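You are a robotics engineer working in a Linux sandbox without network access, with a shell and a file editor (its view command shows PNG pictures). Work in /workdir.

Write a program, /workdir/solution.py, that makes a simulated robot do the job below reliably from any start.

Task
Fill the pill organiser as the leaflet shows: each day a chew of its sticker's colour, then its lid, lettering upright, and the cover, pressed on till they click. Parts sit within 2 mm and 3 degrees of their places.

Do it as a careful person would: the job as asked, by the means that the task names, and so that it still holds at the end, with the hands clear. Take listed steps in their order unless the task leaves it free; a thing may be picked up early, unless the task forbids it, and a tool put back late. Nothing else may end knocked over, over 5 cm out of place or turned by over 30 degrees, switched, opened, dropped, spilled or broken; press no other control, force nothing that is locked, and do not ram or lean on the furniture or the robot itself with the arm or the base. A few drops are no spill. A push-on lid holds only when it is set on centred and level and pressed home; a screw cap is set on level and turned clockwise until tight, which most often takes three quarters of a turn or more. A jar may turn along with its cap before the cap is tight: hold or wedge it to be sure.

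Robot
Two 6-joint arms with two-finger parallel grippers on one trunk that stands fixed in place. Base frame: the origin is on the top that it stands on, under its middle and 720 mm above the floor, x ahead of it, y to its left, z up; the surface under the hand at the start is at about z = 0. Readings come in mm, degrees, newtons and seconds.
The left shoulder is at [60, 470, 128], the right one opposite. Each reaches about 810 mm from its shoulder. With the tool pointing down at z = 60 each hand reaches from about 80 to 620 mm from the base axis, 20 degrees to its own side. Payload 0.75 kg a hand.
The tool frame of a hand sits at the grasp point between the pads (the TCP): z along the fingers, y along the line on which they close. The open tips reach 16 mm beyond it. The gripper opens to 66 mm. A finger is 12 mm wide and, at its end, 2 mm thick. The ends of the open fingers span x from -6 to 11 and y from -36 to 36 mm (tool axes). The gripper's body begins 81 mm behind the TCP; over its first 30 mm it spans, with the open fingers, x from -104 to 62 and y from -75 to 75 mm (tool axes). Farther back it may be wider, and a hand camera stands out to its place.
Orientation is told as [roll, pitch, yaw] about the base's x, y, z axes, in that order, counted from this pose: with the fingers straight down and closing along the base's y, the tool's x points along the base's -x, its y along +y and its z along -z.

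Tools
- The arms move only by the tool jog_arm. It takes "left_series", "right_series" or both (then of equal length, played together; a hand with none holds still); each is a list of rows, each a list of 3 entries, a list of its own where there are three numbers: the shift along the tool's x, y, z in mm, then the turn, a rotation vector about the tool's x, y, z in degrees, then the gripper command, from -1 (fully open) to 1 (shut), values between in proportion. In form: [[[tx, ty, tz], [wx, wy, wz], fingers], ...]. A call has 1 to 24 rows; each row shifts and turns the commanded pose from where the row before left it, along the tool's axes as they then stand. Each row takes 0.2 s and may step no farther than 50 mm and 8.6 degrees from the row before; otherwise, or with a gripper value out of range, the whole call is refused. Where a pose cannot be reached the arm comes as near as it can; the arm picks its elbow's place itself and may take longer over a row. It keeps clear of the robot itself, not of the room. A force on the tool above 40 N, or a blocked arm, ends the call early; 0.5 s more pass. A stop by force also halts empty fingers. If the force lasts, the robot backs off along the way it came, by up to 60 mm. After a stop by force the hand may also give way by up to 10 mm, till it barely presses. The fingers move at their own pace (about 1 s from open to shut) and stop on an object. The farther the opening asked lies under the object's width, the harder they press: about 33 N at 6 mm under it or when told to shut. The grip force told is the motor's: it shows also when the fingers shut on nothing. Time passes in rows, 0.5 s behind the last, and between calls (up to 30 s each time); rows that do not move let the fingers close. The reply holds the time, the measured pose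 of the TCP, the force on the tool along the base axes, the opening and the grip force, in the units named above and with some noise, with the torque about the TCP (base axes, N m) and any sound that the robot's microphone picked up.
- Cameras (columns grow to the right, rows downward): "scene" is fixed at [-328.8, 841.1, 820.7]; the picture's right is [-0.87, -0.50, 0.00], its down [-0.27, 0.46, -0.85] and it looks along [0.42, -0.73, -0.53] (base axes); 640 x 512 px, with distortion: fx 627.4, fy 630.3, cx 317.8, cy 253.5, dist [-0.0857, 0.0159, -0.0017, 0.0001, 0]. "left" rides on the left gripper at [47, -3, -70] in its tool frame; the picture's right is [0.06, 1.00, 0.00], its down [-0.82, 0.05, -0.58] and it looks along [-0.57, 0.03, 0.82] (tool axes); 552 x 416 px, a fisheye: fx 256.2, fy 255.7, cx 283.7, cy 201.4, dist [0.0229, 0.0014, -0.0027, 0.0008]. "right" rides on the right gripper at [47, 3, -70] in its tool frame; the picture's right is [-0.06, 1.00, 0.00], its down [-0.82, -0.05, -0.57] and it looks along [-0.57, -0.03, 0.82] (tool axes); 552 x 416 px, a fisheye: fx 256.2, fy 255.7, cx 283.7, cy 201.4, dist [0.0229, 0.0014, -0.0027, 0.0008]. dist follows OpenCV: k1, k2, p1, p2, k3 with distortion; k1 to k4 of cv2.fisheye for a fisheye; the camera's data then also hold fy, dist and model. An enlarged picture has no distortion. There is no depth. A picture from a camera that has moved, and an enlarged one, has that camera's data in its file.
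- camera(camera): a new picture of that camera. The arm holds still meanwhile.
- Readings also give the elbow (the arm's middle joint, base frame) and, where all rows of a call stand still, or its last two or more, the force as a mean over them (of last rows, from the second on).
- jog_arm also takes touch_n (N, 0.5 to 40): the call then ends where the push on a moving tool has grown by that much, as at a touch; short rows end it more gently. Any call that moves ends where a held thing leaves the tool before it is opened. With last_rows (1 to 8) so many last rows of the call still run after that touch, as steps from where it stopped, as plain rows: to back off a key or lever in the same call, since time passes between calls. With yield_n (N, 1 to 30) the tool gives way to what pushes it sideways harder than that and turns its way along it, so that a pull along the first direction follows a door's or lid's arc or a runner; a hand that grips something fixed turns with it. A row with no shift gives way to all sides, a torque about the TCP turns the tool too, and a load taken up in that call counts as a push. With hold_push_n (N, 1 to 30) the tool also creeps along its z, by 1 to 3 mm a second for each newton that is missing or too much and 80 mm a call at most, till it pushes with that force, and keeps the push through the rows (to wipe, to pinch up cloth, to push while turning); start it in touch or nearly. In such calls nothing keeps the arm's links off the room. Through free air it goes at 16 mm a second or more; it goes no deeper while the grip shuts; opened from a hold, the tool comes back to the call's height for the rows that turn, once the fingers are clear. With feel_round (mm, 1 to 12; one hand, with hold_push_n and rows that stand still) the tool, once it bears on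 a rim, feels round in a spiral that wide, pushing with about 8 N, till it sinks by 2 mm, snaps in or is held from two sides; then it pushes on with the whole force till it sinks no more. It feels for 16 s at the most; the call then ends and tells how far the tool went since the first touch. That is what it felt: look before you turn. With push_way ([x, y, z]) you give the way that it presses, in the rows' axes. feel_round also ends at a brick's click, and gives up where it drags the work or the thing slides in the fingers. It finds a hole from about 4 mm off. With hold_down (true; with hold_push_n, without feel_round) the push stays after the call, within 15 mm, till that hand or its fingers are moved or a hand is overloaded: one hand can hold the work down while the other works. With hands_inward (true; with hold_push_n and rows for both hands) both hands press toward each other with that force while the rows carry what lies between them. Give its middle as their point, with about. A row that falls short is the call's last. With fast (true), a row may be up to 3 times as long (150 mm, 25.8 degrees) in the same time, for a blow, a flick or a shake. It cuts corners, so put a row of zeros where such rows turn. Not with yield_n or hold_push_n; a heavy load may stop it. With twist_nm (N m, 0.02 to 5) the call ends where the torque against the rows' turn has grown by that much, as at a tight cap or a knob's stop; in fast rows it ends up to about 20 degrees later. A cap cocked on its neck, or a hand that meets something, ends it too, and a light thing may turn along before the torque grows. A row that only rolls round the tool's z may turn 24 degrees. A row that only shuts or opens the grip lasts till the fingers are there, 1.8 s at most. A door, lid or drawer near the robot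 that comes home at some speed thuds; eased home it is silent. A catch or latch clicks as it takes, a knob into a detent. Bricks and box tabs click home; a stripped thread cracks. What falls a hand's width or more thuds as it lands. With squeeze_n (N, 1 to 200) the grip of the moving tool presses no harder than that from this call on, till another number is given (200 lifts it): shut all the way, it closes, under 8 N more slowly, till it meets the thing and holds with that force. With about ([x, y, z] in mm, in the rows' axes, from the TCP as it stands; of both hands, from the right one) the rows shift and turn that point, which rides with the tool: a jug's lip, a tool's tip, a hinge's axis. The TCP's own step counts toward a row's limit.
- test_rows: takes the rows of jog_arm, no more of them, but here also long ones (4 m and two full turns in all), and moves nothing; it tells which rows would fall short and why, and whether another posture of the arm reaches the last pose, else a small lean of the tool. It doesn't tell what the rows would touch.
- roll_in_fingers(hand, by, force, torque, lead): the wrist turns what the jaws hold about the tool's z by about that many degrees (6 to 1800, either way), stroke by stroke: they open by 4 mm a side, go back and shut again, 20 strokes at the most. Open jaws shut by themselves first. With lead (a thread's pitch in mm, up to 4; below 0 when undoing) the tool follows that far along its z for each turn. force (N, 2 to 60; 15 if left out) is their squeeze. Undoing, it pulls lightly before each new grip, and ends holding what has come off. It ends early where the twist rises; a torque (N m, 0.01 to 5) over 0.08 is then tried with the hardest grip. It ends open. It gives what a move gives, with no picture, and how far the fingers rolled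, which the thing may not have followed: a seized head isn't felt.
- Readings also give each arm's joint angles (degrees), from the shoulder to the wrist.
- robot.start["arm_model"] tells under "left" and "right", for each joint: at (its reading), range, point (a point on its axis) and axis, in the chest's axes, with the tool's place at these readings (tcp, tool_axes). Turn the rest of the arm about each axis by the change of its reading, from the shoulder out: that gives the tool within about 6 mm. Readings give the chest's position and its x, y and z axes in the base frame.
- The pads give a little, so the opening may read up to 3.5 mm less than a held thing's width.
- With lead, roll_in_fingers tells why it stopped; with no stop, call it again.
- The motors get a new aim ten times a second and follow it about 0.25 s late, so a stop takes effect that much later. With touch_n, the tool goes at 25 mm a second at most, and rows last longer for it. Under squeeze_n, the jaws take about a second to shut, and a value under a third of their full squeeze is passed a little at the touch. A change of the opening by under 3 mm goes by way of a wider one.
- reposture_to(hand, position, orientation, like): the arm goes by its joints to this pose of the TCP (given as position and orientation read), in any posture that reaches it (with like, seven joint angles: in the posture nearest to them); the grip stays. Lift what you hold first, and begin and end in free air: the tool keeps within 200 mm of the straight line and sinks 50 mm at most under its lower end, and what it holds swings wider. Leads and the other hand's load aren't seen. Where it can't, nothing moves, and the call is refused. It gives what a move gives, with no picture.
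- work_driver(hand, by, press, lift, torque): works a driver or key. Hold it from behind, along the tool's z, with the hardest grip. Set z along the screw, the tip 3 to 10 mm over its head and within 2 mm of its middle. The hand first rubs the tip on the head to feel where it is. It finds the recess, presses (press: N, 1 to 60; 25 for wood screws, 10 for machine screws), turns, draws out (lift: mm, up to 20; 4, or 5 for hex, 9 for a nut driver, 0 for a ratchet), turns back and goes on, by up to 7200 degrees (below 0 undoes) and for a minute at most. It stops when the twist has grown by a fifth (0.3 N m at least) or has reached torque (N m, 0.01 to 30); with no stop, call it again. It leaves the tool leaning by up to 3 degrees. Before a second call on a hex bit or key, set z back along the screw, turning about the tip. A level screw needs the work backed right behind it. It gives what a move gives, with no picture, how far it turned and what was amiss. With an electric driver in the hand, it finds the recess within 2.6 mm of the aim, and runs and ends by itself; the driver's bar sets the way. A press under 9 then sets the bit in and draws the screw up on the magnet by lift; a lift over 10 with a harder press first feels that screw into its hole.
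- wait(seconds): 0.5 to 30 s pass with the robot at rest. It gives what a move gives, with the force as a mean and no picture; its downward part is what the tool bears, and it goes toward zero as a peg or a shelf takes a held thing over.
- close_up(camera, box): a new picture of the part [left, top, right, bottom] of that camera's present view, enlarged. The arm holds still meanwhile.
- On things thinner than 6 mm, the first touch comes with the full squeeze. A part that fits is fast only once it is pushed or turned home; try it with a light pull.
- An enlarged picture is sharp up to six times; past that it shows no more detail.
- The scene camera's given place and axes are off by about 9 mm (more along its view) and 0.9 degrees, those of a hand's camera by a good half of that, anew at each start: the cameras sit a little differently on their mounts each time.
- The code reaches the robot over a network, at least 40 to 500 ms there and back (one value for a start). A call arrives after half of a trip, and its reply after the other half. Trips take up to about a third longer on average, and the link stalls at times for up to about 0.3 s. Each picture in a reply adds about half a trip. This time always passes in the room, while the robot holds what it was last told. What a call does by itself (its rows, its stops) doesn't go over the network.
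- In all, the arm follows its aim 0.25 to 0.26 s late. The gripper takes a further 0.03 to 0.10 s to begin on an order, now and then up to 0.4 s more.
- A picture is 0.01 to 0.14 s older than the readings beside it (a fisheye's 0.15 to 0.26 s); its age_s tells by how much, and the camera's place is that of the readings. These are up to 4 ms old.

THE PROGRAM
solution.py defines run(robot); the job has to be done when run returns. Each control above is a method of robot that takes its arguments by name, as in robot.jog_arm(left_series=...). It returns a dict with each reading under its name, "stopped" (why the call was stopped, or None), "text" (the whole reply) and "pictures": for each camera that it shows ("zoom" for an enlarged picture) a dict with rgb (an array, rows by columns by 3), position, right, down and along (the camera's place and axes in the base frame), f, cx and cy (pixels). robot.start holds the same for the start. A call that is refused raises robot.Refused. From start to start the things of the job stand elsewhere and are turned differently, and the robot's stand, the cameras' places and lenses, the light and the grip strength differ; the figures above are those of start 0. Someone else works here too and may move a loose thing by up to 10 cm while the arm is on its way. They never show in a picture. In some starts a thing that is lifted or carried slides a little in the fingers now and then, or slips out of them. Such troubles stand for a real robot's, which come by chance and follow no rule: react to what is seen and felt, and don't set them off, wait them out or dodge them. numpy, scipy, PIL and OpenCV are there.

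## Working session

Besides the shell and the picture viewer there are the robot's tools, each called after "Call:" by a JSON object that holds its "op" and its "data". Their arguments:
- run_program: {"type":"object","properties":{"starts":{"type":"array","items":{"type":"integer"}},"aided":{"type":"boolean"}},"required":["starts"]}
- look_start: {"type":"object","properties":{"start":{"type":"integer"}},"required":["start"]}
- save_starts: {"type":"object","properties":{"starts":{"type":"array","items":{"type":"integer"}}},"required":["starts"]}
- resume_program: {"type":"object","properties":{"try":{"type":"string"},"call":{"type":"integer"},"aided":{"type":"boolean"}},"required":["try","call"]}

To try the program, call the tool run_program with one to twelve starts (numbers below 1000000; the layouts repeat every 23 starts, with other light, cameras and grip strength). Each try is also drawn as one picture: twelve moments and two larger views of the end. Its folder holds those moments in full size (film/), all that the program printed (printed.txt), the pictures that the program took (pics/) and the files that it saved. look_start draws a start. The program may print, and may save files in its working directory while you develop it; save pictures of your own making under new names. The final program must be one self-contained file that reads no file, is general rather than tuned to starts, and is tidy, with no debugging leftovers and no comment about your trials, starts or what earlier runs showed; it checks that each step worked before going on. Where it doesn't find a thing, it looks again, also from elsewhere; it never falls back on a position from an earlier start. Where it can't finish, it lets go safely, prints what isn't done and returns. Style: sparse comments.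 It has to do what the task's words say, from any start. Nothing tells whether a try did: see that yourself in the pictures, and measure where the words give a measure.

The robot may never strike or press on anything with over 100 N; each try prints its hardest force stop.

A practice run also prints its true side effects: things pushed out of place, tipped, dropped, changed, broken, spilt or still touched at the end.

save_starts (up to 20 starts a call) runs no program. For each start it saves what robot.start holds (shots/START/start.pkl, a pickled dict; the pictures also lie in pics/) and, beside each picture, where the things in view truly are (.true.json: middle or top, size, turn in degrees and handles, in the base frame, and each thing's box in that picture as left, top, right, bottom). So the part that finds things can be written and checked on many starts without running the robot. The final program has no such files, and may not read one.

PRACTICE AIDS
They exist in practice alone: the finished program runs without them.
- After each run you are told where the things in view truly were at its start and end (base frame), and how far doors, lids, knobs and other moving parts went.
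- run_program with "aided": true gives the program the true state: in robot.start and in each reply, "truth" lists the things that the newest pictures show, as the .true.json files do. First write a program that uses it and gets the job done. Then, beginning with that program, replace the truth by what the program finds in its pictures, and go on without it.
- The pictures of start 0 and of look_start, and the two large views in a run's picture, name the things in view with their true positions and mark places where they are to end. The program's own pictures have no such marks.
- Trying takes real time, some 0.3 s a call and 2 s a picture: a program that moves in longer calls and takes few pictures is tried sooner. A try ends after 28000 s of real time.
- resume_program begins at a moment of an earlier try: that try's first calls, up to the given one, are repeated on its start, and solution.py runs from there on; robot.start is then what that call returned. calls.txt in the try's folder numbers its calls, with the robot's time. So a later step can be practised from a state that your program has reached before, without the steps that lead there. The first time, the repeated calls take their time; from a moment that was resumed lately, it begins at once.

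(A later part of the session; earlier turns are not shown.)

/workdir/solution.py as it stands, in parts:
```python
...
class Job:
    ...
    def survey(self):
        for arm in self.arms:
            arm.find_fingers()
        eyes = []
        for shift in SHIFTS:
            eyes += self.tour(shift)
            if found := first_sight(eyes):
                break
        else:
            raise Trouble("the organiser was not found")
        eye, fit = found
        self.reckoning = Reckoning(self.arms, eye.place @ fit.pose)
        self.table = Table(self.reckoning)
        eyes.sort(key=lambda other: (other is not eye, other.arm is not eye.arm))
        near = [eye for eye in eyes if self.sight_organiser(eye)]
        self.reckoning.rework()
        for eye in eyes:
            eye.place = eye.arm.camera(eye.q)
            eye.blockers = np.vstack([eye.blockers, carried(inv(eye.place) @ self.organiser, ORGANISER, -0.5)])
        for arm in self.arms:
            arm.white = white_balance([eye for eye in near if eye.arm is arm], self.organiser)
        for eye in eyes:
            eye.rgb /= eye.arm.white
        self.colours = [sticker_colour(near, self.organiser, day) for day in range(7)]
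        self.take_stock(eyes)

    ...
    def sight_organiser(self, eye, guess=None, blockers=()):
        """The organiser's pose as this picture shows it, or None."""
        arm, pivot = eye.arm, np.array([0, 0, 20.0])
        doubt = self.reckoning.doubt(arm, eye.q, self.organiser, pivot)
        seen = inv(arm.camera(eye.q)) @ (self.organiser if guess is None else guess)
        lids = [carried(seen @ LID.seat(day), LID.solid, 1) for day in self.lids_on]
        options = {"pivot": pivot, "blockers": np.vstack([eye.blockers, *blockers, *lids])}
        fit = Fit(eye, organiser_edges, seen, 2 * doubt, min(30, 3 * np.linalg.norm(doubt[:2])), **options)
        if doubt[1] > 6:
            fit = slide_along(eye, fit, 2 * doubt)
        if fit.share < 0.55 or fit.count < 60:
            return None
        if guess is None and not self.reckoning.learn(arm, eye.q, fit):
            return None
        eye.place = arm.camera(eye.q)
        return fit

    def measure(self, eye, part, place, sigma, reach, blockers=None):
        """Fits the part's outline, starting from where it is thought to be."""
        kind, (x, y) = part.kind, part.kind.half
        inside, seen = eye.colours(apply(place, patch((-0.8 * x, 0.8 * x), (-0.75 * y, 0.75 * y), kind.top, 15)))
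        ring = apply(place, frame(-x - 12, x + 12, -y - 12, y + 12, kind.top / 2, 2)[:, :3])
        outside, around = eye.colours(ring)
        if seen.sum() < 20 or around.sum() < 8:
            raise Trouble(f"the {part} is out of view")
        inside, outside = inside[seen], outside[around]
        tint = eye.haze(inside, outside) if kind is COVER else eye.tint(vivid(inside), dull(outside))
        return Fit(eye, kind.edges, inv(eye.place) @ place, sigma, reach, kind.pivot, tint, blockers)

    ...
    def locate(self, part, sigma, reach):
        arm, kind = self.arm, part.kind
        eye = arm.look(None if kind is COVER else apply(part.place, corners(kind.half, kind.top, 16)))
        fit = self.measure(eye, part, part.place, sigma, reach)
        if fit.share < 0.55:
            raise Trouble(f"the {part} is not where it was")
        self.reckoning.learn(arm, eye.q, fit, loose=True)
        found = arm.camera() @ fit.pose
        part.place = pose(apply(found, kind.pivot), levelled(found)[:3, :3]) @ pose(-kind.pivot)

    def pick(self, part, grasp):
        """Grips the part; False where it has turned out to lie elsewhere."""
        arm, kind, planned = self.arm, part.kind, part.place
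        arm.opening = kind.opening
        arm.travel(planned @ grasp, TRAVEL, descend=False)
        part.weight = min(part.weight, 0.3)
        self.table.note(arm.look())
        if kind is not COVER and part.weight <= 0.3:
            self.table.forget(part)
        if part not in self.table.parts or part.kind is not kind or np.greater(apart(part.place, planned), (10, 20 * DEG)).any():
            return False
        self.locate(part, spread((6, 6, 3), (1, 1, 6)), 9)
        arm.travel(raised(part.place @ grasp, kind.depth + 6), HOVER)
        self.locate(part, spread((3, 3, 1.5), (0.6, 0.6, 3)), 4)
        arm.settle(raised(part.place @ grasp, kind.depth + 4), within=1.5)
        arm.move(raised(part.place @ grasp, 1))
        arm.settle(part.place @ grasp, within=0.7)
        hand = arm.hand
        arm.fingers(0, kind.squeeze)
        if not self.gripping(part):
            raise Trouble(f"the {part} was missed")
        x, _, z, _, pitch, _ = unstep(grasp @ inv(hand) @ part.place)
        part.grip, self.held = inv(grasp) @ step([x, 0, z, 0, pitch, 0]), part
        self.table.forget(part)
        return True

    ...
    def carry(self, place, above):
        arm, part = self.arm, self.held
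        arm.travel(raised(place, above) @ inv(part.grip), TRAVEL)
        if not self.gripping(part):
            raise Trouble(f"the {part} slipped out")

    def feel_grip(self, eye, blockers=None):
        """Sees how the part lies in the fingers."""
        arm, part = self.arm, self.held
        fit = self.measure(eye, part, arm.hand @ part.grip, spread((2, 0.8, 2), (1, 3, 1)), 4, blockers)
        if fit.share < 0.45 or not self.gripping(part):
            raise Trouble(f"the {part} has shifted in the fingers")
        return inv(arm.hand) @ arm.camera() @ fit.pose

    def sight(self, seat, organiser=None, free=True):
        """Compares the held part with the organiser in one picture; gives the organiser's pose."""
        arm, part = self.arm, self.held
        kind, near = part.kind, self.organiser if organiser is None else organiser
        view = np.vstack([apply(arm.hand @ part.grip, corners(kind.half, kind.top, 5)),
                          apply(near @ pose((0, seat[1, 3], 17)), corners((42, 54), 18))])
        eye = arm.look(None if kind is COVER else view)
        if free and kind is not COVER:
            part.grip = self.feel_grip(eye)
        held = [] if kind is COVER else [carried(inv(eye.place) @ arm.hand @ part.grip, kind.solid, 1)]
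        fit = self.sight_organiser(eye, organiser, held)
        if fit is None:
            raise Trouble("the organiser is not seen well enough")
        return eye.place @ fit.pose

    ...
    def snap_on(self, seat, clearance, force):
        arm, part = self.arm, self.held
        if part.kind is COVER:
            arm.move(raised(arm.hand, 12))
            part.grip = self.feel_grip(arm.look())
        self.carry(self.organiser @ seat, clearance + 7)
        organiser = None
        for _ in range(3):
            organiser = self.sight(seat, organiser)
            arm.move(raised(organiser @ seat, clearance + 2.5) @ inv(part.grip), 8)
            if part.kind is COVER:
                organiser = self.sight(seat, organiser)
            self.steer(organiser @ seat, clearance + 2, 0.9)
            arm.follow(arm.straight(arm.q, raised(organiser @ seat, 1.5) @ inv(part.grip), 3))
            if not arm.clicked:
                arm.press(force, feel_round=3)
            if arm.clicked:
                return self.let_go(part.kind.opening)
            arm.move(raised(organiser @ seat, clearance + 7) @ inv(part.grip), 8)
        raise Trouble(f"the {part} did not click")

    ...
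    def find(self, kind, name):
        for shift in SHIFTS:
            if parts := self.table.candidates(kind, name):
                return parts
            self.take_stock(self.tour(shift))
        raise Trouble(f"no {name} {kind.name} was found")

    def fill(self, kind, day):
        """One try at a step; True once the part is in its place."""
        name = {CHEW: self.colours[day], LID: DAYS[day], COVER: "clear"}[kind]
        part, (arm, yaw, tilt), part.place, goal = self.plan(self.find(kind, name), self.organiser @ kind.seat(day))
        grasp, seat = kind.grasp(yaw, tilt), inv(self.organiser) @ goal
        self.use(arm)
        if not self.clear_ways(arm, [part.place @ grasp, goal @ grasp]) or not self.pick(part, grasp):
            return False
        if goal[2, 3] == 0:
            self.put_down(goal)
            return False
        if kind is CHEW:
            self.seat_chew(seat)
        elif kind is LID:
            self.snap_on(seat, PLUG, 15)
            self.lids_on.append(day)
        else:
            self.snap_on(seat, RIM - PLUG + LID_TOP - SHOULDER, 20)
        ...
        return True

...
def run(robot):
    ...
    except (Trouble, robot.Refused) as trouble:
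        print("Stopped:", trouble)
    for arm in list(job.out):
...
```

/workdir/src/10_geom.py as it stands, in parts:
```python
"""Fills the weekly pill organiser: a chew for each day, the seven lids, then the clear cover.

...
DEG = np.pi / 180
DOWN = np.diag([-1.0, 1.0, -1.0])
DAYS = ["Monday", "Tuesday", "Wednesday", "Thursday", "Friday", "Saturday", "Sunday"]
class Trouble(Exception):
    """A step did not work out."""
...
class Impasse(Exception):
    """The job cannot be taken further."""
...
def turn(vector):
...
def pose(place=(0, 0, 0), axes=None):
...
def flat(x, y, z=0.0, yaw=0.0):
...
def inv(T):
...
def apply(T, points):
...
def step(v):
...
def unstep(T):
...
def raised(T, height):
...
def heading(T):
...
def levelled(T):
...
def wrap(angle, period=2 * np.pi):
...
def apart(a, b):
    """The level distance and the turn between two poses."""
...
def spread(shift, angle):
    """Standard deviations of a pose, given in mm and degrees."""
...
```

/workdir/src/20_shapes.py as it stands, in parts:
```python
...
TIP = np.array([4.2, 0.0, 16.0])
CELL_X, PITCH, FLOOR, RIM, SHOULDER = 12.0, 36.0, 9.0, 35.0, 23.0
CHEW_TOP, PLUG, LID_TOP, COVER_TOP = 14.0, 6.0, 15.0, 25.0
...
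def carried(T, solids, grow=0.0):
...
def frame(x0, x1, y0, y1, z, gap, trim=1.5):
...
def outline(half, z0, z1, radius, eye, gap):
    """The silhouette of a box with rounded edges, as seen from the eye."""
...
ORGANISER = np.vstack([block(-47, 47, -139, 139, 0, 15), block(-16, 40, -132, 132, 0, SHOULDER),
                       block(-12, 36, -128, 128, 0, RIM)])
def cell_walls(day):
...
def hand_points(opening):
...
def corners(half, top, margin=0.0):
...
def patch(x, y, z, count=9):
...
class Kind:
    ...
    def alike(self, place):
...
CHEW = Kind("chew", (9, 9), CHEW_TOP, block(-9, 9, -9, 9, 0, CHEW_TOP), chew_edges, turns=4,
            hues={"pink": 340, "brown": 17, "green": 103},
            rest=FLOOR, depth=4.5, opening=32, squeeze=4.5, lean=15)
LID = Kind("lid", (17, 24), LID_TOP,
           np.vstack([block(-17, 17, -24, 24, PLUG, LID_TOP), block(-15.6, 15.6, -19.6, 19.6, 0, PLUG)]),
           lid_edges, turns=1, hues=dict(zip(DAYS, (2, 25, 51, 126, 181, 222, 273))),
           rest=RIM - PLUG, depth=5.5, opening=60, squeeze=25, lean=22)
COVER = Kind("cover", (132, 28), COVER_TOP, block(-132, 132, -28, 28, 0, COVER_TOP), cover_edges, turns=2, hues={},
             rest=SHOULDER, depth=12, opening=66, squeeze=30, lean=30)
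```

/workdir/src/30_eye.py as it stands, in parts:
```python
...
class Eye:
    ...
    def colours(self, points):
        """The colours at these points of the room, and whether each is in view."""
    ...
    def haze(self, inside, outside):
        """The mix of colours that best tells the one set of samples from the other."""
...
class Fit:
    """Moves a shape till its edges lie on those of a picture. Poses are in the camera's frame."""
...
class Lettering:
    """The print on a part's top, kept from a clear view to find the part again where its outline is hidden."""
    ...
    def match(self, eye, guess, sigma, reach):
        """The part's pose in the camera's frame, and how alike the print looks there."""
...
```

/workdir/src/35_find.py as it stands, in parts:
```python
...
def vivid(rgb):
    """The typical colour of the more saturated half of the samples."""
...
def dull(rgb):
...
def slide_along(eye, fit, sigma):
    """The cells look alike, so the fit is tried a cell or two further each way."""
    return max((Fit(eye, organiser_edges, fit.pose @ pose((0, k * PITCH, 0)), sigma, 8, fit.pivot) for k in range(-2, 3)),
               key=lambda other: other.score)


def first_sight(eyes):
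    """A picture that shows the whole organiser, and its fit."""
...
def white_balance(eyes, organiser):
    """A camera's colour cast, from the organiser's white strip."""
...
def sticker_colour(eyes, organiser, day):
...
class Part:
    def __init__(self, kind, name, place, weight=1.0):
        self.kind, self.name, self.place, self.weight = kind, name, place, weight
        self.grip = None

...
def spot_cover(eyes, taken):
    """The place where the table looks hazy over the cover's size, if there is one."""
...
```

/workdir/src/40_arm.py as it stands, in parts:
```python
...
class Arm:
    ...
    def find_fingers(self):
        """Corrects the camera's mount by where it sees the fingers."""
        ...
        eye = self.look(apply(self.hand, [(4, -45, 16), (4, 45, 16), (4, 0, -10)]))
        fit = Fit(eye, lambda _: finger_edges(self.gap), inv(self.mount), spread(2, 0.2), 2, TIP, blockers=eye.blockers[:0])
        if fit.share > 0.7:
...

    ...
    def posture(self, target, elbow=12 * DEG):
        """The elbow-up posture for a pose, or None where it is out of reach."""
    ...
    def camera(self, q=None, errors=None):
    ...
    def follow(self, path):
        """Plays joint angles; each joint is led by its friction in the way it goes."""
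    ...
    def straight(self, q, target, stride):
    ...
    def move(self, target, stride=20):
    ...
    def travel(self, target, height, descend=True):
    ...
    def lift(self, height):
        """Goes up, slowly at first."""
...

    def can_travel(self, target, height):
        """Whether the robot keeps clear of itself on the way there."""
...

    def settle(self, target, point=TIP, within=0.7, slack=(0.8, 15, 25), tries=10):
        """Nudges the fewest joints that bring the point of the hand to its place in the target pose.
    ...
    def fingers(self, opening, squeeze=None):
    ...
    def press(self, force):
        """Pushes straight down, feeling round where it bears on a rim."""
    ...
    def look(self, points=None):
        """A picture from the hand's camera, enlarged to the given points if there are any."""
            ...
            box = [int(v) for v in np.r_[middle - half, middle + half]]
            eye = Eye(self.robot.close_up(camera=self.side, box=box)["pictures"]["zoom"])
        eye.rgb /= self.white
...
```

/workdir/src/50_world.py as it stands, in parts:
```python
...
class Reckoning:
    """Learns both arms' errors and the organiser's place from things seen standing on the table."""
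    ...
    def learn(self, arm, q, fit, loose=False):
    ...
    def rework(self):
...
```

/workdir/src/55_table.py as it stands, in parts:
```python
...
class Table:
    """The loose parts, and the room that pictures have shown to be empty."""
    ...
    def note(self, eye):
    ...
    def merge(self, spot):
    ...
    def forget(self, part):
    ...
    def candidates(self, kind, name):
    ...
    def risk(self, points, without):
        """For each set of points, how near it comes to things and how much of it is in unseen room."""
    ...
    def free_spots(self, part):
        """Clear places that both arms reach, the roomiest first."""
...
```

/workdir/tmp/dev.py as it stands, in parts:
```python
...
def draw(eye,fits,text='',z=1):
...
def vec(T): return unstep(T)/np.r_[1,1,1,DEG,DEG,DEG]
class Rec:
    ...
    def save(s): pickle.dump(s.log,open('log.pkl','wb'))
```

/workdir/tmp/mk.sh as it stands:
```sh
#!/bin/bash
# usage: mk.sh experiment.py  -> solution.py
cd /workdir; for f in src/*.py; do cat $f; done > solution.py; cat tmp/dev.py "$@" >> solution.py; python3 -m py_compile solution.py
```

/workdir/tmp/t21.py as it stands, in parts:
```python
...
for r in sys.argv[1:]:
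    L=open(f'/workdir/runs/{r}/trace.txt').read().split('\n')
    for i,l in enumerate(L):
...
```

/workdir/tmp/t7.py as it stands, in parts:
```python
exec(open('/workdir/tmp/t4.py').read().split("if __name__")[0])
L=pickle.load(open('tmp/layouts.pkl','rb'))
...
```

```bash
cd /workdir && cat > src/57_plan.py <<'E'
# ---------------------------------------------------------------- planning

TILTS = (0, 8, -8, 15, -15, 22, -22, 30, -30)


def strain(arm, hand):
    """How awkward a pose is for the arm."""
    q, above = arm.posture(hand), arm.posture(raised(hand, 15), 6 * DEG)
    if q is None or above is None:
        return np.inf
    elbow, roll = q[2] / DEG, abs(q[5]) / DEG
    return max(0, 45 - elbow) ** 2 / 100 + max(0, elbow - 140) ** 2 / 30 + max(0, roll - 150) / 10


class Planner:
    """Chooses a hold: the arm, and the hand's yaw and tilt on the part."""

    def __init__(self, arms, table):
        self.arms, self.table, self.shunned = arms, table, []

    def shun(self, arm, hand, cost):
        self.shunned.append((arm, inv(hand), cost))

    def cost(self, arm, hand):
        return strain(arm, hand) + sum(cost for other, back, cost in self.shunned if other is arm
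                                       and np.abs(unstep(back @ hand) / spread(12, 5)).max() < 1)

    def holds(self, part, places, lean, opening):
        """For each hold, the best of these places for the part and what that costs."""
        kind, found = part.kind, []
        for hold in itertools.product(self.arms, (0, 180)[:1 + (kind.turns == 1)], TILTS):
            arm, yaw, tilt = hold
            for place in places if abs(tilt) <= lean else ():
                hand = place @ kind.grasp(yaw, tilt)
                if (cost := self.cost(arm, hand)) < np.inf:
                    found.append((hold, place, cost + abs(tilt) / 25, apply(hand, hand_points(opening))))
        risks = self.table.risk(np.array([way[3] for way in found]), part) if opening and found else np.zeros(len(found))
        ways = [(hold, (cost + risk, place)) for (hold, place, cost, _), risk in zip(found, risks)]
        return dict(sorted(ways, key=lambda way: -way[1][0]))

    def plan(self, parts, seat):
        """The part, its hold, and its poses where it lies and where it goes: its seat or a resting place."""
        kind = parts[0].kind
        gives = self.holds(parts[0], kind.alike(seat)[::max(1, kind.turns // 2)], kind.lean, 0)
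        takes = {part: self.holds(part, kind.alike(part.place), 30, kind.opening) for part in parts}
        direct = [(cost + gives[hold][0] - part.place[1, 3] / 300, part, hold, place, gives[hold][1])
                  for part in parts for hold, (cost, place) in takes[part].items() if hold in gives]
        best = min(direct, key=lambda way: way[0], default=(np.inf,))
        easiest = min([(cost, k) for k, part in enumerate(parts) for cost, _ in takes[part].values()], default=None)
        if easiest is not None and gives and best[0] > easiest[0] + min(cost for cost, _ in gives.values()) + 3.5:
            part = parts[easiest[1]]
            best = min(best, self.relay(part, takes[part], gives), key=lambda way: way[0])
        if best[0] == np.inf:
            raise Impasse(f"the {parts[0]} is out of reach")
        return best[1:]

    def rests(self, part):
        for rank, spot in enumerate(self.table.free_spots(part)):
            for yaw in np.arange(0, 360, 45) * DEG:
                yield rank / 5, flat(*spot, yaw)

    def relay(self, part, takes, gives):
        """A place to put the part down, from which it can be taken to its seat."""
        takes, gives = (sorted(ways.items(), key=lambda way: way[1][0])[:4] for ways in (takes, gives))
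        best = (np.inf,)
        for extra, rest in self.rests(part):
            there, onward = ([cost + self.cost(hold[0], rest @ part.kind.grasp(*hold[1:])) for hold, (cost, _) in ways]
                             for ways in (takes, gives))
            hold, (_, place) = takes[np.argmin(there)]
            if (cost := 3 + extra + min(there) + min(onward)) < best[0]:
                best = cost, part, hold, place, rest
        return best


E
cat > src/60_job.py <<'E'
# ---------------------------------------------------------------- the job

# Where a hand looks from: x, y, z, yaw, pitch.
OUTLOOKS = {"right": [(330, -100, 200, 0, 10), (400, -200, 250, 90, 10), (300, -120, 150, 160, 0), (200, -130, 250, 90, 15),
                      (150, -330, 270, 90, 10), (440, -400, 270, 0, 10), (250, -470, 270, 0, 10)],
            "left": [(290, 20, 190, -10, 10), (370, 120, 240, -90, 10), (270, 10, 150, -160, 0), (170, 130, 260, -90, 15),
                     (200, 330, 270, -90, 10), (400, 280, 270, -20, 10)]}
SHIFTS = [(0, 0, 0, 0, 0), (-40, 40, 30, 35, 5), (30, 20, -20, -35, -5)]
# Heights of the fingertips.
TRAVEL, HOVER, RELEASE = 72, 65, 22.5


def outlook(x, y, z, yaw, pitch):
    return flat(x, y, z, yaw * DEG) @ pose(axes=turn((0, pitch * DEG, 0)) @ DOWN)


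def surroundings(organiser, seat):
    return apply(organiser @ pose((0, seat[1, 3], 17)), corners((42, 54), 18))


class Job:
    def __init__(self, robot):
        self.robot, self.arms = robot, [Arm(robot, side) for side in OUTLOOKS]
        self.arm, self.out = self.arms[0], set(self.arms)
        self.reckoning = self.table = self.planner = self.held = None
        self.colours, self.lids_on, self.flaws = [], [], []
        self.steps = [(CHEW, day) for day in range(7)] + [(LID, day) for day in range(7)] + [(COVER, 3)]

    @property
    def organiser(self):
        return self.reckoning.organiser

    def park(self, arm):
        arm.travel(outlook(300, 0.9 * arm.shoulder[1], 250, 0, 0), 130)
        self.out.discard(arm)

    def use(self, arm):
        for other in self.out - {arm}:
            self.park(other)
        self.arm, self.out = arm, {arm}

    # ------------------------------------------------------------ looking round

    def tour(self, shift):
        eyes = []
        for arm in self.arms:
            self.use(arm)
            for view in OUTLOOKS[arm.side]:
                target = outlook(*(view + np.multiply(shift, (1, np.sign(arm.shoulder[1]), 1, 1, 1))))
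                if arm.can_travel(target, 130):
                    arm.travel(target, 130)
                    eyes.append(arm.look())
        return eyes

    def survey(self):
        for arm in self.arms:
            arm.find_fingers()
        eyes = []
        for shift in SHIFTS:
            eyes += self.tour(shift)
            if found := first_sight(eyes):
                break
        else:
            raise Impasse("the organiser was not found")
        eye, fit = found
        self.reckoning = Reckoning(self.arms, eye.place @ fit.pose)
        self.table = Table(self.reckoning)
        self.planner = Planner(self.arms, self.table)
        eyes.sort(key=lambda other: (other is not eye, other.arm is not eye.arm))
        near = [eye for eye in eyes if self.sight_organiser(eye)]
        self.reckoning.rework()
        for arm in self.arms:
            arm.white = white_balance([eye for eye in near if eye.arm is arm], self.organiser)
        for eye in eyes:
            eye.rgb /= eye.arm.white
        self.take_stock(eyes)
        self.colours = [sticker_colour(near, self.organiser, day) for day in range(7)]

    def take_stock(self, eyes):
        for eye in eyes:
            eye.place = eye.arm.camera(eye.q)
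            eye.blockers = np.vstack([eye.blockers, carried(inv(eye.place) @ self.organiser, ORGANISER, -0.5)])
            self.table.note(eye)
        for cover in spot_cover(eyes, self.organiser):
            self.table.merge(cover)

    def find(self, kind, name):
        for shift in SHIFTS[1:] + SHIFTS[:1]:
            if not self.table.candidates(kind, name):
                self.take_stock(self.tour(shift))
        if not self.table.candidates(kind, name):
            raise Impasse(f"no {name} {kind.name} was found")
        return self.table.candidates(kind, name)

    def sight_organiser(self, eye, guess=None, blockers=()):
        """The organiser's pose as this picture shows it, or None."""
        arm, pivot = eye.arm, np.array([0, 0, 20.0])
        doubt = self.reckoning.doubt(arm, eye.q, self.organiser, pivot)
        seen = inv(arm.camera(eye.q)) @ (self.organiser if guess is None else guess)
        lids = [carried(seen @ LID.seat(day), LID.solid, 1) for day in self.lids_on]
        options = {"pivot": pivot, "blockers": np.vstack([eye.blockers, *blockers, *lids])}
        fit = Fit(eye, organiser_edges, seen, 2 * doubt, min(30, 3 * np.linalg.norm(doubt[:2])), **options)
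        if doubt[1] > 6:
            fit = slide_along(eye, fit, 2 * doubt)
        if fit.share < 0.55 or fit.count < 60:
            return None
        if guess is None and not self.reckoning.learn(arm, eye.q, fit):
            return None
        eye.place = arm.camera(eye.q)
        return eye.place @ fit.pose

    def measure(self, eye, part, place, sigma, reach, blockers=None):
        """Fits the part's outline, starting from where it is thought to be."""
        kind, (x, y) = part.kind, part.kind.half
        inside, seen = eye.colours(apply(place, patch((-0.8 * x, 0.8 * x), (-0.75 * y, 0.75 * y), kind.top, 15)))
        ring = apply(place, frame(-x - 12, x + 12, -y - 12, y + 12, kind.top / 2, 2)[:, :3])
        outside, around = eye.colours(ring)
        if seen.sum() < 20 or around.sum() < 8:
            raise Trouble(f"the {part} is out of view")
        inside, outside = inside[seen], outside[around]
        tint = eye.haze(inside, outside) if kind is COVER else eye.tint(vivid(inside), dull(outside))
        return Fit(eye, kind.edges, inv(eye.place) @ place, sigma, reach, kind.pivot, tint, blockers)

    def recognise(self, eye, part, place, sigma, reach, blockers=None):
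        """The pose of a part that has been seen closely before: by its lettering, or else by its outline."""
        if part.lettering:
            seen, likeness = part.lettering.match(eye, inv(eye.place) @ place, sigma, reach)
            if likeness > 0.7:
                return eye.place @ seen
        fit = self.measure(eye, part, place, sigma, reach, blockers)
        return eye.place @ fit.pose if fit.share > 0.45 else None

    # ------------------------------------------------------------ picking up

    def still_there(self, part):
        """Looks down on the part, and notes what else has changed nearby."""
        kind, name, planned = part.kind, part.name, part.place
        part.weight = min(part.weight, 0.3)
        self.table.note(self.arm.look())
        if kind is not COVER and part.weight <= 0.3:
            self.table.forget(part)
        return (part in self.table.parts and (part.kind, part.name) == (kind, name)
                and np.less(apart(part.place, planned), (10, 20 * DEG)).all())

    def locate(self, part, sigma, reach, learn=True):
        arm, kind = self.arm, part.kind
        eye = arm.look(None if kind is COVER else apply(part.place, corners(kind.half, kind.top, 16)))
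        fit = self.measure(eye, part, part.place, sigma, reach)
        if fit.share < 0.55:
            self.table.forget(part)
            raise Trouble(f"the {part} is not where it was")
        if learn:
            self.reckoning.learn(arm, eye.q, fit, loose=True)
        found = arm.camera() @ fit.pose
        part.place = pose(apply(found, kind.pivot), levelled(found)[:3, :3]) @ pose(-kind.pivot)
        part.lettering = Lettering(eye, kind, inv(arm.camera()) @ part.place) if kind is CHEW else None

    def pick(self, part, grasp):
        arm, kind = self.arm, part.kind
        self.locate(part, spread((6, 6, 3), (1, 1, 6)), 9)
        arm.travel(raised(part.place @ grasp, kind.depth + 6), HOVER)
        self.locate(part, spread((3, 3, 1.5), (0.6, 0.6, 3)), 4)
        arm.settle(raised(part.place @ grasp, kind.depth + 4), within=1.5)
        arm.move(raised(part.place @ grasp, 1))
        arm.settle(part.place @ grasp)
        if kind is CHEW:
            self.locate(part, spread((1.5, 1.5, 0.4), (0.3, 0.3, 2)), 3, learn=False)
        self.table.forget(part)
        self.grip(part, grasp)

    def grip(self, part, grasp):
        arm = self.arm
        arm.fingers(0, part.kind.squeeze)
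        if not self.gripping(part):
            raise Trouble(f"the {part} was missed")
        # The fingers centre the part and square it up.
        x, _, z, _, pitch, _ = unstep(pose(-TIP) @ inv(arm.hand) @ part.place @ grasp @ pose(TIP))
        part.grip, self.held = pose(TIP) @ step([x, 0, z, 0, pitch, 0]) @ pose(-TIP) @ inv(grasp), part

    def gripping(self, part):
        return self.arm.opening == 0 and -4.5 < self.arm.gap - part.kind.width < 2.5

    def check_grip(self, eye):
        """Sees how the part lies in the fingers."""
        arm, part = self.arm, self.held
        thought, loose = arm.hand @ part.grip, spread((2, 0.8, 2), (1, 3, 1))
        found = self.recognise(eye, part, thought, spread(0.4, 0.7) if part.lettering else loose, 5)
        if found is not None and part.lettering and np.linalg.norm((found - thought)[:3, 3]) > 1:
            found = self.recognise(eye, part, thought, loose, 5)
        if found is None or not self.gripping(part):
            raise Trouble(f"the {part} has shifted in the fingers")
        part.grip = inv(arm.hand) @ found

    # ------------------------------------------------------------ putting down

    def carry(self, place, above):
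        arm, part = self.arm, self.held
        arm.travel(raised(place, above) @ inv(part.grip), TRAVEL)
        if not self.gripping(part):
            raise Trouble(f"the {part} slipped out")

    def sight(self, seat, organiser=None):
        """Compares the held part with the organiser in one picture; gives the organiser's pose."""
        arm, part = self.arm, self.held
        kind, near = part.kind, self.organiser if organiser is None else organiser
        if kind is COVER:
            eye, held = arm.look(), []
        else:
            eye = arm.look(np.vstack([apply(arm.hand @ part.grip, corners(kind.half, kind.top, 5)), surroundings(near, seat)]))
            self.check_grip(eye)
            held = [carried(inv(eye.place) @ arm.hand @ part.grip, kind.solid, 1)]
        organiser = self.sight_organiser(eye, organiser, held)
        if organiser is None:
            raise Trouble("the organiser is not seen well enough")
        return organiser

    def steer(self, place, above, within):
        grip = self.held.grip
        slack = (0.5, 40, 90) if self.held.kind is COVER else (0.4, 10, 25)
        self.arm.settle(raised(place, above) @ inv(grip), grip[:3, 3], within, slack, 14)

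    def let_go(self, opening):
        self.arm.fingers(opening)
        self.held = None
        self.arm.lift(HOVER)

    def put_down(self, place):
        arm, part = self.arm, self.held
        self.carry(place, 8)
        self.check_grip(arm.look(apply(arm.hand @ part.grip, corners(part.kind.half, part.kind.top, 16))))
        self.steer(place, 0.3, 1.0)
        part.place, part.weight = flat(*(arm.hand @ part.grip)[:2, 3], 0, heading(arm.hand @ part.grip)), 1.0
        self.table.parts.append(part)
        self.let_go(part.kind.opening)

    def inspect(self, part, seat, day):
        """The organiser's pose, and that of the part as seen from its seat."""
        arm = self.arm
        eye = arm.look(surroundings(self.organiser, seat))
        organiser = self.sight_organiser(eye, self.organiser)
        if organiser is None:
            return None, None
        walls = [carried(inv(eye.place) @ organiser, cell_walls(day), 0.3)] if part.kind is CHEW else []
        found = self.recognise(eye, part, organiser @ seat, spread((3, 3, 0.2), (0.4, 0.4, 4)), 8, np.vstack([eye.blockers, *walls]))
        return organiser, None if found is None else inv(organiser @ seat) @ found

    def seat_chew(self, seat, day, grasp):
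        """The fingers have no room to open at the cell's floor, so the chew is let go just above it."""
        arm, part = self.arm, self.held
        self.carry(self.organiser @ seat, RIM - FLOOR + 7)
        organiser = self.sight(seat)
        for again in (True, True, True, False):
            above = max(0.5, RELEASE - apply(seat @ inv(part.grip), TIP)[2])
            arm.move(raised(organiser @ seat, above + 2) @ inv(part.grip), 7)
            organiser = self.sight(seat, organiser)
            self.steer(organiser @ seat, above, 0.7)
            self.let_go(arm.gap + 3.3)
            organiser, off = self.inspect(part, seat, day)
            if off is None:
                raise Trouble(f"the {part} is not seen in its cell")
            if np.less(apart(off, np.eye(4)), (1.4, 2.2 * DEG)).all() or not again:
                return np.less(apart(off, np.eye(4)), (2, 3 * DEG)).all()
            self.regrip(part, seat, day, grasp, organiser, off)

    def regrip(self, part, seat, day, grasp, organiser, off):
        """Takes the chew up again in its cell, with the fingers as near to the cell's middle as it allows."""
        arm = self.arm
        arm.fingers(part.kind.width + 4)
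        for above in (9, 1):
            hand = organiser @ seat @ levelled(off) @ pose((0, -np.clip(off[1, 3], -1.3, 1.3), above)) @ grasp
            arm.move(raised(hand, 1), 8)
            if above > 1:
                organiser, off = self.inspect(part, seat, day)
                if off is None:
                    raise Trouble(f"the {part} is not seen in its cell")
                hand = organiser @ seat @ levelled(off) @ pose((0, -np.clip(off[1, 3], -1.3, 1.3), 6.5)) @ grasp
            arm.settle(hand, tries=10 if above > 1 else 3)
        part.place = organiser @ seat @ off
        self.grip(part, grasp)

    def snap_on(self, seat, clearance, force):
        arm, part = self.arm, self.held
        if part.kind is COVER:
            arm.move(raised(arm.hand, 12))
            self.check_grip(arm.look())
        self.carry(self.organiser @ seat, clearance + 7)
        organiser = None
        for _ in range(3):
            organiser = self.sight(seat, organiser)
            arm.move(raised(organiser @ seat, clearance + 2.5) @ inv(part.grip), 8)
            if part.kind is COVER:
                organiser = self.sight(seat, organiser)
            self.steer(organiser @ seat, clearance + 2, 0.9)
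            arm.follow(arm.straight(arm.q, raised(organiser @ seat, 1.5) @ inv(part.grip), 3))
            if not arm.clicked:
                arm.press(force)
            if arm.clicked:
                return self.let_go(part.kind.opening)
            arm.move(raised(organiser @ seat, clearance + 7) @ inv(part.grip), 8)
        raise Trouble(f"the {part} did not click")

    # ------------------------------------------------------------ the steps

    def reaches(self, hand):
        clear = self.arm.can_travel(hand, TRAVEL)
        if not clear:
            self.planner.shun(self.arm, hand, 20)
        return clear

    def attempt(self, kind, day):
        """One try at a step; True once the part is in its place."""
        name = {CHEW: self.colours[day], LID: DAYS[day], COVER: "clear"}[kind]
        part, (arm, yaw, tilt), part.place, goal = self.planner.plan(self.find(kind, name), self.organiser @ kind.seat(day))
        grasp, seat = kind.grasp(yaw, tilt), inv(self.organiser) @ goal
        self.use(arm)
        if not self.reaches(part.place @ grasp):
            return False
        arm.opening = kind.opening
        arm.travel(part.place @ grasp, TRAVEL, descend=False)
        if not self.still_there(part) or not self.reaches(goal @ grasp):
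            return False
        self.planner.shun(arm, part.place @ grasp, 2)
        self.pick(part, grasp)
        if goal[2, 3] == 0:
            self.put_down(goal)
            return False
        if kind is CHEW:
            if not self.seat_chew(seat, day, grasp):
                self.flaws.append(f"{DAYS[day]}'s chew is off the middle of its cell")
        elif kind is LID:
            self.snap_on(seat, PLUG, 15)
            self.lids_on.append(day)
            self.inspect(part, seat, day)
        else:
            self.snap_on(seat, RIM - PLUG + LID_TOP - SHOULDER, 20)
        return True

    def recover(self):
        """Puts down what is held, and looks at what lies below the hand."""
        arm, part = self.arm, self.held
        if part and self.gripping(part):
            rests = sorted(self.planner.rests(part), key=lambda rest: rest[0] + strain(arm, rest[1] @ inv(part.grip)))
            self.put_down(rests[0][1])
        else:
            self.let_go(max(arm.gap + 4, arm.opening))
            self.table.note(arm.look())

    def work(self):
        self.survey()
        while self.steps:
            troubles = 0
            for _ in range(40):
                try:
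                    if self.attempt(*self.steps[0]):
                        break
                except Trouble as trouble:
                    print(trouble)
                    if (troubles := troubles + 1) > 8:
                        raise
                    self.recover()
            else:
                raise Impasse("no way of holding the part works")
            self.steps.pop(0)


def run(robot):
    job = Job(robot)
    try:
        job.work()
    except (Trouble, Impasse, robot.Refused) as trouble:
        print("Stopped:", trouble)
    for arm in list(job.out):
        job.park(arm)
E
sed -i 's/        self.grip = None/        self.grip = self.lettering = None/' src/35_find.py
sed -i 's/near = \[eye for eye in eyes if self.sight_organiser(eye)\]/near = [eye for eye in eyes if self.sight_organiser(eye) is not None]/' src/60_job.py
cat > tmp/trace.py <<'E'
# development wrapper: writes trace.txt and overlays, prints little
_run=run; TR=[]; EYES=[]; JOB=[]; STOP_AFTER=None; DIAG=True
def tr(*a): TR.append(f'[{len(JOB[0].robot.log)-1 if JOB else 0}] '+' '.join(str(x) for x in a))
_print=print
def print(*a): tr('PRINT',*a); _print(f'[{len(JOB[0].robot.log)-1}]',*[str(x)[:150] for x in a])
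_Fi=Fit.__init__
def _fi(s,eye,shape,guess,*a,**k):
    _Fi(s,eye,shape,guess,*a,**k); s.guess=guess; eye.__dict__.setdefault('fits',{})[getattr(shape,'__name__','')]=s
Fit.__init__=_fi
_look=Arm.look
def _lk(s,*a):
    e=_look(s,*a); e.n=len(s.robot.log)-1; EYES.append(e); return e
Arm.look=_lk
def wrapm(cls,name,after):
    f=getattr(cls,name)
    def g(s,*a,**k):
        r=f(s,*a,**k); after(s,r,*a,**k); return r
    setattr(cls,name,g)
def truths(job,key):
    for n,k,r in job.robot.log[::-1]:
        if r.get('truth') and n in('camera','close_up'): return [t for t in r['truth'] if key in t['name']]
    return []
def ftxt(f): return 'none' if f is None else f'{f.share:.2f} {f.count} {vec(pose(-f.pivot)@inv(f.guess)@f.pose@pose(f.pivot))}'
wrapm(Job,'measure',lambda s,r,eye,part,*a,**k:tr('  measure',part,ftxt(r)))
wrapm(Lettering,'match',lambda s,r,eye,guess,*a:tr('  letter',f'{r[1]:.2f}',vec(pose((0,0,-s.top))@inv(guess)@r[0]@pose((0,0,s.top)))))
wrapm(Job,'sight_organiser',lambda s,r,eye,*a,**k:tr('  org',r is not None,ftxt(eye.fits['organiser_edges'])))
wrapm(Job,'sight',lambda s,r,seat,*a,**k:tr('  on seat',vec(inv(r@seat)@s.arm.hand@s.held.grip)))
wrapm(Arm,'settle',lambda s,r,*a,**k:tr('  settle',round(r,2)))
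wrapm(Planner,'plan',lambda s,r,*a:tr('PLAN',r[0],r[1][0].side,r[1][1:],vec(r[2])[[0,1,5]],'->',vec(r[3])[[0,1,2,5]]))
wrapm(Arm,'can_travel',lambda s,r,*a:r or tr('  REFUSED',s.side,s.robot.log[-1][2]['text'][:120].replace('\n',' ')))
wrapm(Job,'still_there',lambda s,r,part:r or tr('  MOVED',part,part in s.table.parts,vec(part.place)[[0,1,5]]))
wrapm(Job,'grip',lambda s,r,part,g:tr('  grip',part,s.arm.gap,vec(g@part.grip)))
wrapm(Job,'survey',lambda s,r:tr('SURVEY',vec(s.organiser),s.colours,[(str(p),*[int(v) for v in p.place[:2,3]],round(float(p.weight),2)) for p in s.table.parts]))
RES=[]
_fg=Arm.fingers
def _fing(s,*a,**k):
    h=s.hand; r=_fg(s,*a,**k); tr('  fingers',round(s.opening,1),'gap',s.gap,'moved',vec(pose(-TIP)@inv(h)@s.hand@pose(TIP)),'elbow',int(s.q[2]/DEG)); return r
Arm.fingers=_fing
_rec=Job.recover; NREC=[0]; MAXREC=5
def _recover(s):
    NREC[0]+=1
    if NREC[0]>MAXREC: raise KeyboardInterrupt('too many troubles')
    _rec(s)
Job.recover=_recover
_tour=Job.tour; NT=[0]; MAXT=4
def _tr(s,*a):
    NT[0]+=1; tr('TOUR',NT[0])
    if NT[0]>MAXT: raise KeyboardInterrupt('too many tours')
    return _tour(s,*a)
Job.tour=_tr
def _insp(s,r,part,seat,day):
    o=truths(s,'pill org'); t=''; r=r[1]
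    if o:
        O=flat(*o[0]['centre'][:2],0,(o[0]['yaw']+90)*DEG); c=apply(O@seat,(0,0,0))
        ts=sorted(truths(s,part.kind.name),key=lambda t:np.hypot(*(t['centre'][:2]-c[:2])))
        if ts: t=f"truth {(np.array(ts[0]['centre'])-[*c[:2],0])@(O@seat)[:3,:3]} yaw {wrap(ts[0]['yaw']-o[0]['yaw'],90):.0f} tilt {ts[0].get('tilt')}"
    tr('SEEN',part,day,None if r is None else vec(r),t); RES.append(f"{part.kind.name[0]}{day}:"+('?' if r is None else f"{np.hypot(*r[:2,3]):.1f}/{abs(heading(r))/DEG:.1f}"))
wrapm(Job,'inspect',_insp)
def _att(s,r,kind,day):
    if r: tr('DONE',kind.name,day)
    if r and STOP_AFTER==(kind.name,day): raise Impasse('stop')
wrapm(Job,'attempt',_att)
_ji=Job.__init__
def _jinit(s,r): _ji(s,r); JOB.append(s); SETUP(s)
Job.__init__=_jinit
def SETUP(job): pass
def run(robot):
    R=Rec(robot)
    def hook(n,k,r):
        if r.get('stopped') or r.get('heard'): tr('  EVENT',r.get('heard'),str(r.get('stopped'))[:130])
    R.hook=hook; t0=time.time()
    try: _run(R)
    except BaseException: _print(traceback.format_exc()[-700:])
    finally:
        _print(' '.join(r for r in RES if r[0]=='c' or '?' in r),'left',len(JOB[0].steps),'calls',len(R.log),'clock',[r['clock'] for _,_,r in R.log if 'clock' in r][-1],'real',int(time.time()-t0))
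        open('trace.txt','w').write('\n'.join(TR)+'\n')
        for e in EYES: cv2.imwrite(f'o{e.n:04d}.jpg',draw(e,getattr(e,'fits',{}).values(),str(e.n))[...,::-1])
        R.save()
E
cat > tmp/e8.py <<'E'
STOP_AFTER=('chew',4)
_steer=Job.steer; FORCE={0:(0,2.3,0),1:(2.5,0,0),2:(-1,-2,4),3:(0,0,-5)}
def _st(s,place,above,within):
    d=s.steps[0][1]
    if s.held.kind is CHEW and place[2,3]>3 and d in FORCE:
        x,y,a=FORCE.pop(d); place=place@flat(x,y*.8,0,a*DEG)
    _steer(s,place,above,within)
Job.steer=_st
E
tmp/mk.sh tmp/trace.py tmp/e8.py; df -h /workdir | tail -1; du -sh runs
```

```text
/dev/vda        252G  3.7G   78G   5% /
2.0G	runs
```

Call:
{"op": "run_program", "data": {"starts": [0,12], "aided": true}}

```text
start 0: the program ran to its end; ended at 429 s after 264 calls; force stops 2, the hardest at 46 N; side effects: week chew is still touched; week chew is still touched; picture: runs/021_start0/film.png
truly, at the start (base frame, mm): calcium chew middle [345.0, 181.0, 7.0], turned -69.0 degrees; iron chew middle [140.0, 135.0, 7.0], turned -126.0 degrees; calcium chew middle [183.0, -38.0, 7.0], turned -140.0 degrees; zinc chew middle [352.0, 103.0, 7.0], turned -167.0 degrees; iron chew middle [348.0, 287.0, 7.0], turned -123.0 degrees; calcium chew middle [226.0, 66.0, 7.0], turned 55.0 degrees; zinc chew middle [80.0, -60.0, 7.0], turned -177.0 degrees; monday lid middle [256.0, -294.0, 8.0], turned 91.0 degrees; tuesday lid middle [434.0, -341.0, 8.0], turned -75.0 degrees; wednesday lid middle [562.0, -345.0, 8.0], turned 71.0 degrees; thursday lid middle [157.0, -145.0, 8.0], turned 151.0 degrees; friday lid middle [350.0, -343.0, 8.0], turned 74.0 degrees; saturday lid middle [256.0, -513.0, 8.0], turned 51.0 degrees; sunday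 lid middle [232.0, -186.0, 8.0], turned -5.0 degrees; organiser cover middle [452.0, -57.0, 13.0], turned -78.0 degrees; pill organiser middle [318.0, -90.0, 20.0], turned -90.0 degrees
truly, at the end (base frame, mm): calcium chew middle [332.0, 11.0, 16.0], turned 1.0 degrees; iron chew middle [140.0, 135.0, 7.0], turned -126.0 degrees; calcium chew middle [332.0, 18.0, 44.0], turned 89.0 degrees; zinc chew middle [352.0, 103.0, 7.0], turned -167.0 degrees; iron chew middle [348.0, 287.0, 7.0], turned -123.0 degrees; calcium chew middle [331.0, 10.0, 30.0], turned 180.0 degrees; zinc chew middle [80.0, -60.0, 7.0], turned -177.0 degrees; monday lid middle [256.0, -294.0, 8.0], turned 91.0 degrees; tuesday lid middle [434.0, -341.0, 8.0], turned -75.0 degrees; wednesday lid middle [562.0, -345.0, 8.0], turned 71.0 degrees; thursday lid middle [157.0, -145.0, 8.0], turned 151.0 degrees; friday lid middle [350.0, -343.0, 8.0], turned 74.0 degrees; saturday lid middle [256.0, -513.0, 8.0], turned 51.0 degrees; sunday lid middle [232.0, -186.0, 8.0], turned -5.0 degrees; organiser cover middle [452.0, -57.0, 13.0], turned -78.0 degrees; pill organiser middle [318.0, -91.0, 20.0], turned -90.0 degrees
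[106] the pink chew was missed
[152] the pink chew is not seen in its cell
[179] the organiser is not seen well enough
[207] the organiser is not seen well enough
[234] the left arm was stopped: stopped in row 3 (left hand): the force on the tool passed its limit at 46 N (the readings are from after the stop); the com
[264] the left arm was stopped: stopped in row 3 (left hand): the force on the tool passed its limit at 40 N (the readings are from after the stop); the com
d in row 3 (left hand): the force on the tool passed its limit at 40 N (the readings are from after the stop); the commanded pose is now the measured one

During handling of the above exception, another exception occurred:

Traceback (most recent call last):
  File "solution.py", line 1640, in run
    try: _run(R)
         ~~~~^^^
  File "solution.py", line 1541, in run
    job.work()
    ~~~~~~~~^^
  File "solution.py", line 1532, in work
    self.recover()
    ~~~~~~~~~~~~^^
  File "solution.py", line 1610, in _recover
    if NREC[0]>MAXREC: raise KeyboardInterrupt('too many troubles')
                       ^^^^^^^^^^^^^^^^^^^^^^^^^^^^^^^^^^^^^^^^^^^^
KeyboardInterrupt: too many troubles

c0:1.5/0.3 c0:1.6/0.7 c0:6.2/0.3 c0:6.2/0.6 c0:? left 15 calls 265 clock 429.4 real 520

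start 12: the program ran to its end; ended at 431 s after 295 calls; force stops 0; side effects: none; picture: runs/021_start12/film.png
truly, at the start (base frame, mm): calcium chew middle [485.0, -35.0, 7.0], turned -35.0 degrees; iron chew middle [231.0, -191.0, 7.0], turned -112.0 degrees; calcium chew middle [479.0, 150.0, 7.0], turned 156.0 degrees; zinc chew middle [259.0, 152.0, 7.0], turned 116.0 degrees; iron chew middle [392.0, 125.0, 7.0], turned 86.0 degrees; calcium chew middle [186.0, 159.0, 7.0], turned -52.0 degrees; zinc chew middle [178.0, -117.0, 7.0], turned -145.0 degrees; monday lid middle [354.0, -439.0, 8.0], turned 15.0 degrees; tuesday lid middle [193.0, -461.0, 8.0], turned -69.0 degrees; wednesday lid middle [48.0, -275.0, 8.0], turned -40.0 degrees; thursday lid middle [195.0, -369.0, 8.0], turned 37.0 degrees; friday lid middle [411.0, -392.0, 8.0], turned -1.0 degrees; saturday lid middle [395.0, -305.0, 8.0], turned -14.0 degrees; sunday lid middle [164.0, -258.0, 8.0], turned -28.0 degrees; organiser cover middle [424.0, -82.0, 13.0], turned -90.0 degrees; pill organiser middle [318.0, -90.0, 20.0], turned -90.0 degrees
truly, at the end (base frame, mm): calcium chew middle [485.0, -35.0, 7.0], turned -35.0 degrees; iron chew middle [330.0, -126.0, 16.0], turned 1.0 degrees; calcium chew middle [329.0, -53.0, 16.0], turned 0.0 degrees; zinc chew middle [259.0, 152.0, 7.0], turned 116.0 degrees; iron chew middle [329.0, -16.0, 16.0], turned -90.0 degrees; calcium chew middle [329.0, 18.0, 16.0], turned 90.0 degrees; zinc chew middle [329.0, -90.0, 16.0], turned -90.0 degrees; monday lid middle [354.0, -439.0, 8.0], turned 15.0 degrees; tuesday lid middle [193.0, -461.0, 8.0], turned -69.0 degrees; wednesday lid middle [48.0, -275.0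, 8.0], turned -40.0 degrees; thursday lid middle [195.0, -369.0, 8.0], turned 37.0 degrees; friday lid middle [411.0, -392.0, 8.0], turned -1.0 degrees; saturday lid middle [395.0, -305.0, 8.0], turned -14.0 degrees; sunday lid middle [164.0, -258.0, 8.0], turned -28.0 degrees; organiser cover middle [424.0, -82.0, 13.0], turned -90.0 degrees; price ticket middle [230.0, 392.0, 29.0], turned -90.0 degrees
[294] Stopped: stop
c0:2.5/0.2 c0:2.5/0.0 c0:0.6/0.0 c1:1.9/0.1 c1:2.3/0.0 c1:2.3/0.1 c1:2.2/0.2 c1:0.6/0.1 c2:1.6/3.9 c2:1.5/3.5 c2:0.2/0.7 c3:1.9/2.0 c3:1.8/2.6 c3:5.3/1.4 c3:5.1/1.0 c3:0.7/0.1 c4:0.4/0.6 left 11 calls 296 clock 430.5 real 538
```

```bash
cd /workdir && grep -v "org True" runs/021_start0/trace.txt | sed -n 3,75p | cut -c1-150 | tr -s ' '
```

```text
[43] PLAN pink chew left (0, 0) [348.8 184.5 18.4] -> [334.3 21.9 9. 90.4]
[48] measure pink chew 1.00 124 [ 0.2 0.3 -0.2 0.2 -0. -0.8]
[50] measure pink chew 1.00 124 [-0.3 -0.6 0.7 0.4 -0.1 -0.1]
[52] settle 0.84
[55] settle 0.64
[56] measure pink chew 1.00 124 [ 0.1 -0. -0. 0.1 0. -0.1]
[57] fingers 0.0 gap 17.7 moved [ 0.7 -0.4 0.2 0.1 0.2 -0. ] elbow 103
[57] grip pink chew 17.7 [ 0.8 0. 0.8 0. -0.6 0. ]
[59] letter 0.98 [-0.1 0. -0.2 0.4 0.8 0. ]
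[59] on seat [ 1.4 0.5 33.1 -0.4 0.7 -0.5]
[61] letter 0.97 [ 0.1 0.1 0. -0. 0.3 -0. ]
[61] on seat [-0.3 1.3 5.2 0.3 0.3 0.5]
[66] settle 0.66
[67] fingers 21.0 gap 20.6 moved [-0. 0. -0.1 0. -0. 0.1] elbow 67
[69] letter 0.99 [ 0.6 1.4 0.3 -0.3 -0.1 0.3]
[69] SEEN pink chew 0 [ 0.7 1.3 0.3 -0.3 -0.1 0.3] truth [-0. 1. 16.] yaw 0 tilt 0
[70] fingers 22.0 gap 21.6 moved [ 0.5 -0.4 -0.9 -0. 0.2 0. ] elbow 62
[72] letter 0.90 [0.8 1.5 0.1 0. 0.3 0.7]
[72] SEEN pink chew 0 [0.7 1.5 0.1 0. 0.3 0.7] truth [-0. 1. 16.] yaw 0 tilt 0
[76] settle 0.66
[80] settle 3.52
[81] fingers 0.0 gap 17.5 moved [2. 0.6 0.1 0.1 0.2 0. ] elbow 67
[81] grip pink chew 17.5 [ 3. 0. -4.9 0. 0.1 0. ]
[83] letter 0.96 [-2.8 2. -0.8 0.1 -0.8 0.4]
[83] letter 0.96 [-2.8 2. -0.8 0.1 -1.4 0.4]
[83] on seat [-1.2 0.9 -0.2 0.5 -1.3 0.8]
[85] settle 0.61
[86] fingers 3.3 gap 4.1 moved [-0.2 -0.2 0.1 0.3 -0.2 -0.1] elbow 65
[88] letter 0.99 [-0.5 6.2 0.4 -0.3 -0.5 0.3]
[88] SEEN pink chew 0 [-0.4 6.2 0.4 -0.3 -0.5 0.3] truth [-1. 6. 16.] yaw 0 tilt 0
[89] fingers 22.0 gap 21.9 moved [ 0.2 -0.1 -1.5 0. 0. -0. ] elbow 61
[91] letter 0.89 [-0.3 6.2 0.2 -0.2 -0.4 0.6]
[91] SEEN pink chew 0 [-0.2 6.2 0.2 -0.2 -0.4 0.6] truth [-1. 6. 16.] yaw 0 tilt 0
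[101] settle 1.71
[105] settle 3.8
[106] fingers 0.0 gap 0.0 moved [ 1.3 3.8 0. -0.2 0. 0.4] elbow 70
[106] PRINT the pink chew was missed
[107] fingers 4.0 gap 4.1 moved [-0.2 -0.7 -0.5 0. 0.1 -0. ] elbow 70
[109] PLAN pink chew right (0, 0) [229.9 69.9 -33.7] -> [334.7 21.4 9. 90.3]
[115] measure pink chew 0.91 114 [ 0. -0. 0.3 -0. -0.4 -0.8]
[117] measure pink chew 1.00 124 [-0.2 0. 0.6 -0.1 -0.3 -0.2]
[121] settle 0.71
[128] settle 0.22
[129] measure pink chew 0.99 123 [ 0. 0. -0.2 -0. -0.1 0. ]
[130] fingers 0.0 gap 17.7 moved [ 0.2 0.6 0.6 -0.3 0. 0. ] elbow 50
[130] grip pink chew 17.7 [ 0.1 0. 0.3 0. -0.3 0. ]
[133] letter 0.97 [ 0. -0.1 -0.1 0.6 1.4 -0. ]
[133] on seat [-1.4 -0.2 29.7 1. 2.1 -0.3]
[135] letter 0.95 [ 0.3 -0. 0.7 0.4 2.2 -0.1]
[135] on seat [ 2.2 -0.6 14.1 0.1 1.1 0.2]
[149] settle 1.5
[150] fingers 21.2 gap 21.1 moved [-0.5 1.7 0.6 -0.1 -0. -0.3] elbow 55
[152] org False 0.45 151 [ 0.5 -1.5 -1.8 0.6 0.6 0.5]
[152] SEEN pink chew 0 None truth [-1. 2. 30.] yaw -1 tilt 0
[152] PRINT the pink chew is not seen in its cell
[153] fingers 24.7 gap 24.8 moved [-0.3 0.5 -0.1 -0.2 -0.1 0. ] elbow 51
[155] PLAN pink chew right (0, 0) [187.7 -35.5 -45. ] -> [334.6 21.1 9. 90.3]
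[160] measure pink chew 0.88 111 [-0.4 0.4 0.1 -0.3 -0.9 1.5]
[162] measure pink chew 1.00 124 [ 0.1 -0.1 0.4 -0.1 -0.3 0.1]
[163] settle 0.93
[174] settle 1.17
[175] measure pink chew 1.00 124 [ 0.1 -0. -0.1 -0. -0.1 -0.2]
[176] fingers 0.0 gap 17.7 moved [ 0.3 0.4 -0.4 -0.1 0.1 -0. ] elbow 93
[176] grip pink chew 17.7 [ 0.2 0. -1.4 0. -0.8 0. ]
[179] letter 0.96 [-0. -0.1 -0.2 0.5 2. -0.2]
[179] org False 0.45 165 [-0.1 -1.6 -0.9 -0.2 1.3 0.2]
[179] PRINT the organiser is not seen well enough
[181] letter 0.99 [-0.1 -0. 0.2 -0.6 -1.3 0.1]
[182] settle 0.98
[183] fingers 32.0 gap 31.6 moved [-0.1 0.9 1.1 -0.3 -0.1 0. ] elbow 67
[184] PLAN pink chew right (0, 0) [ 180.2 39.1 -179.8] -> [334.6 21.2 9. 90.3]
[190] measure pink chew 0.99 123 [-0.2 -0.1 0. -0.5 -0.6 0.6]
[192] measure pink chew 1.00 124 [ 0.3 0.1 0. -0.2 -0.1 -0.1]
```

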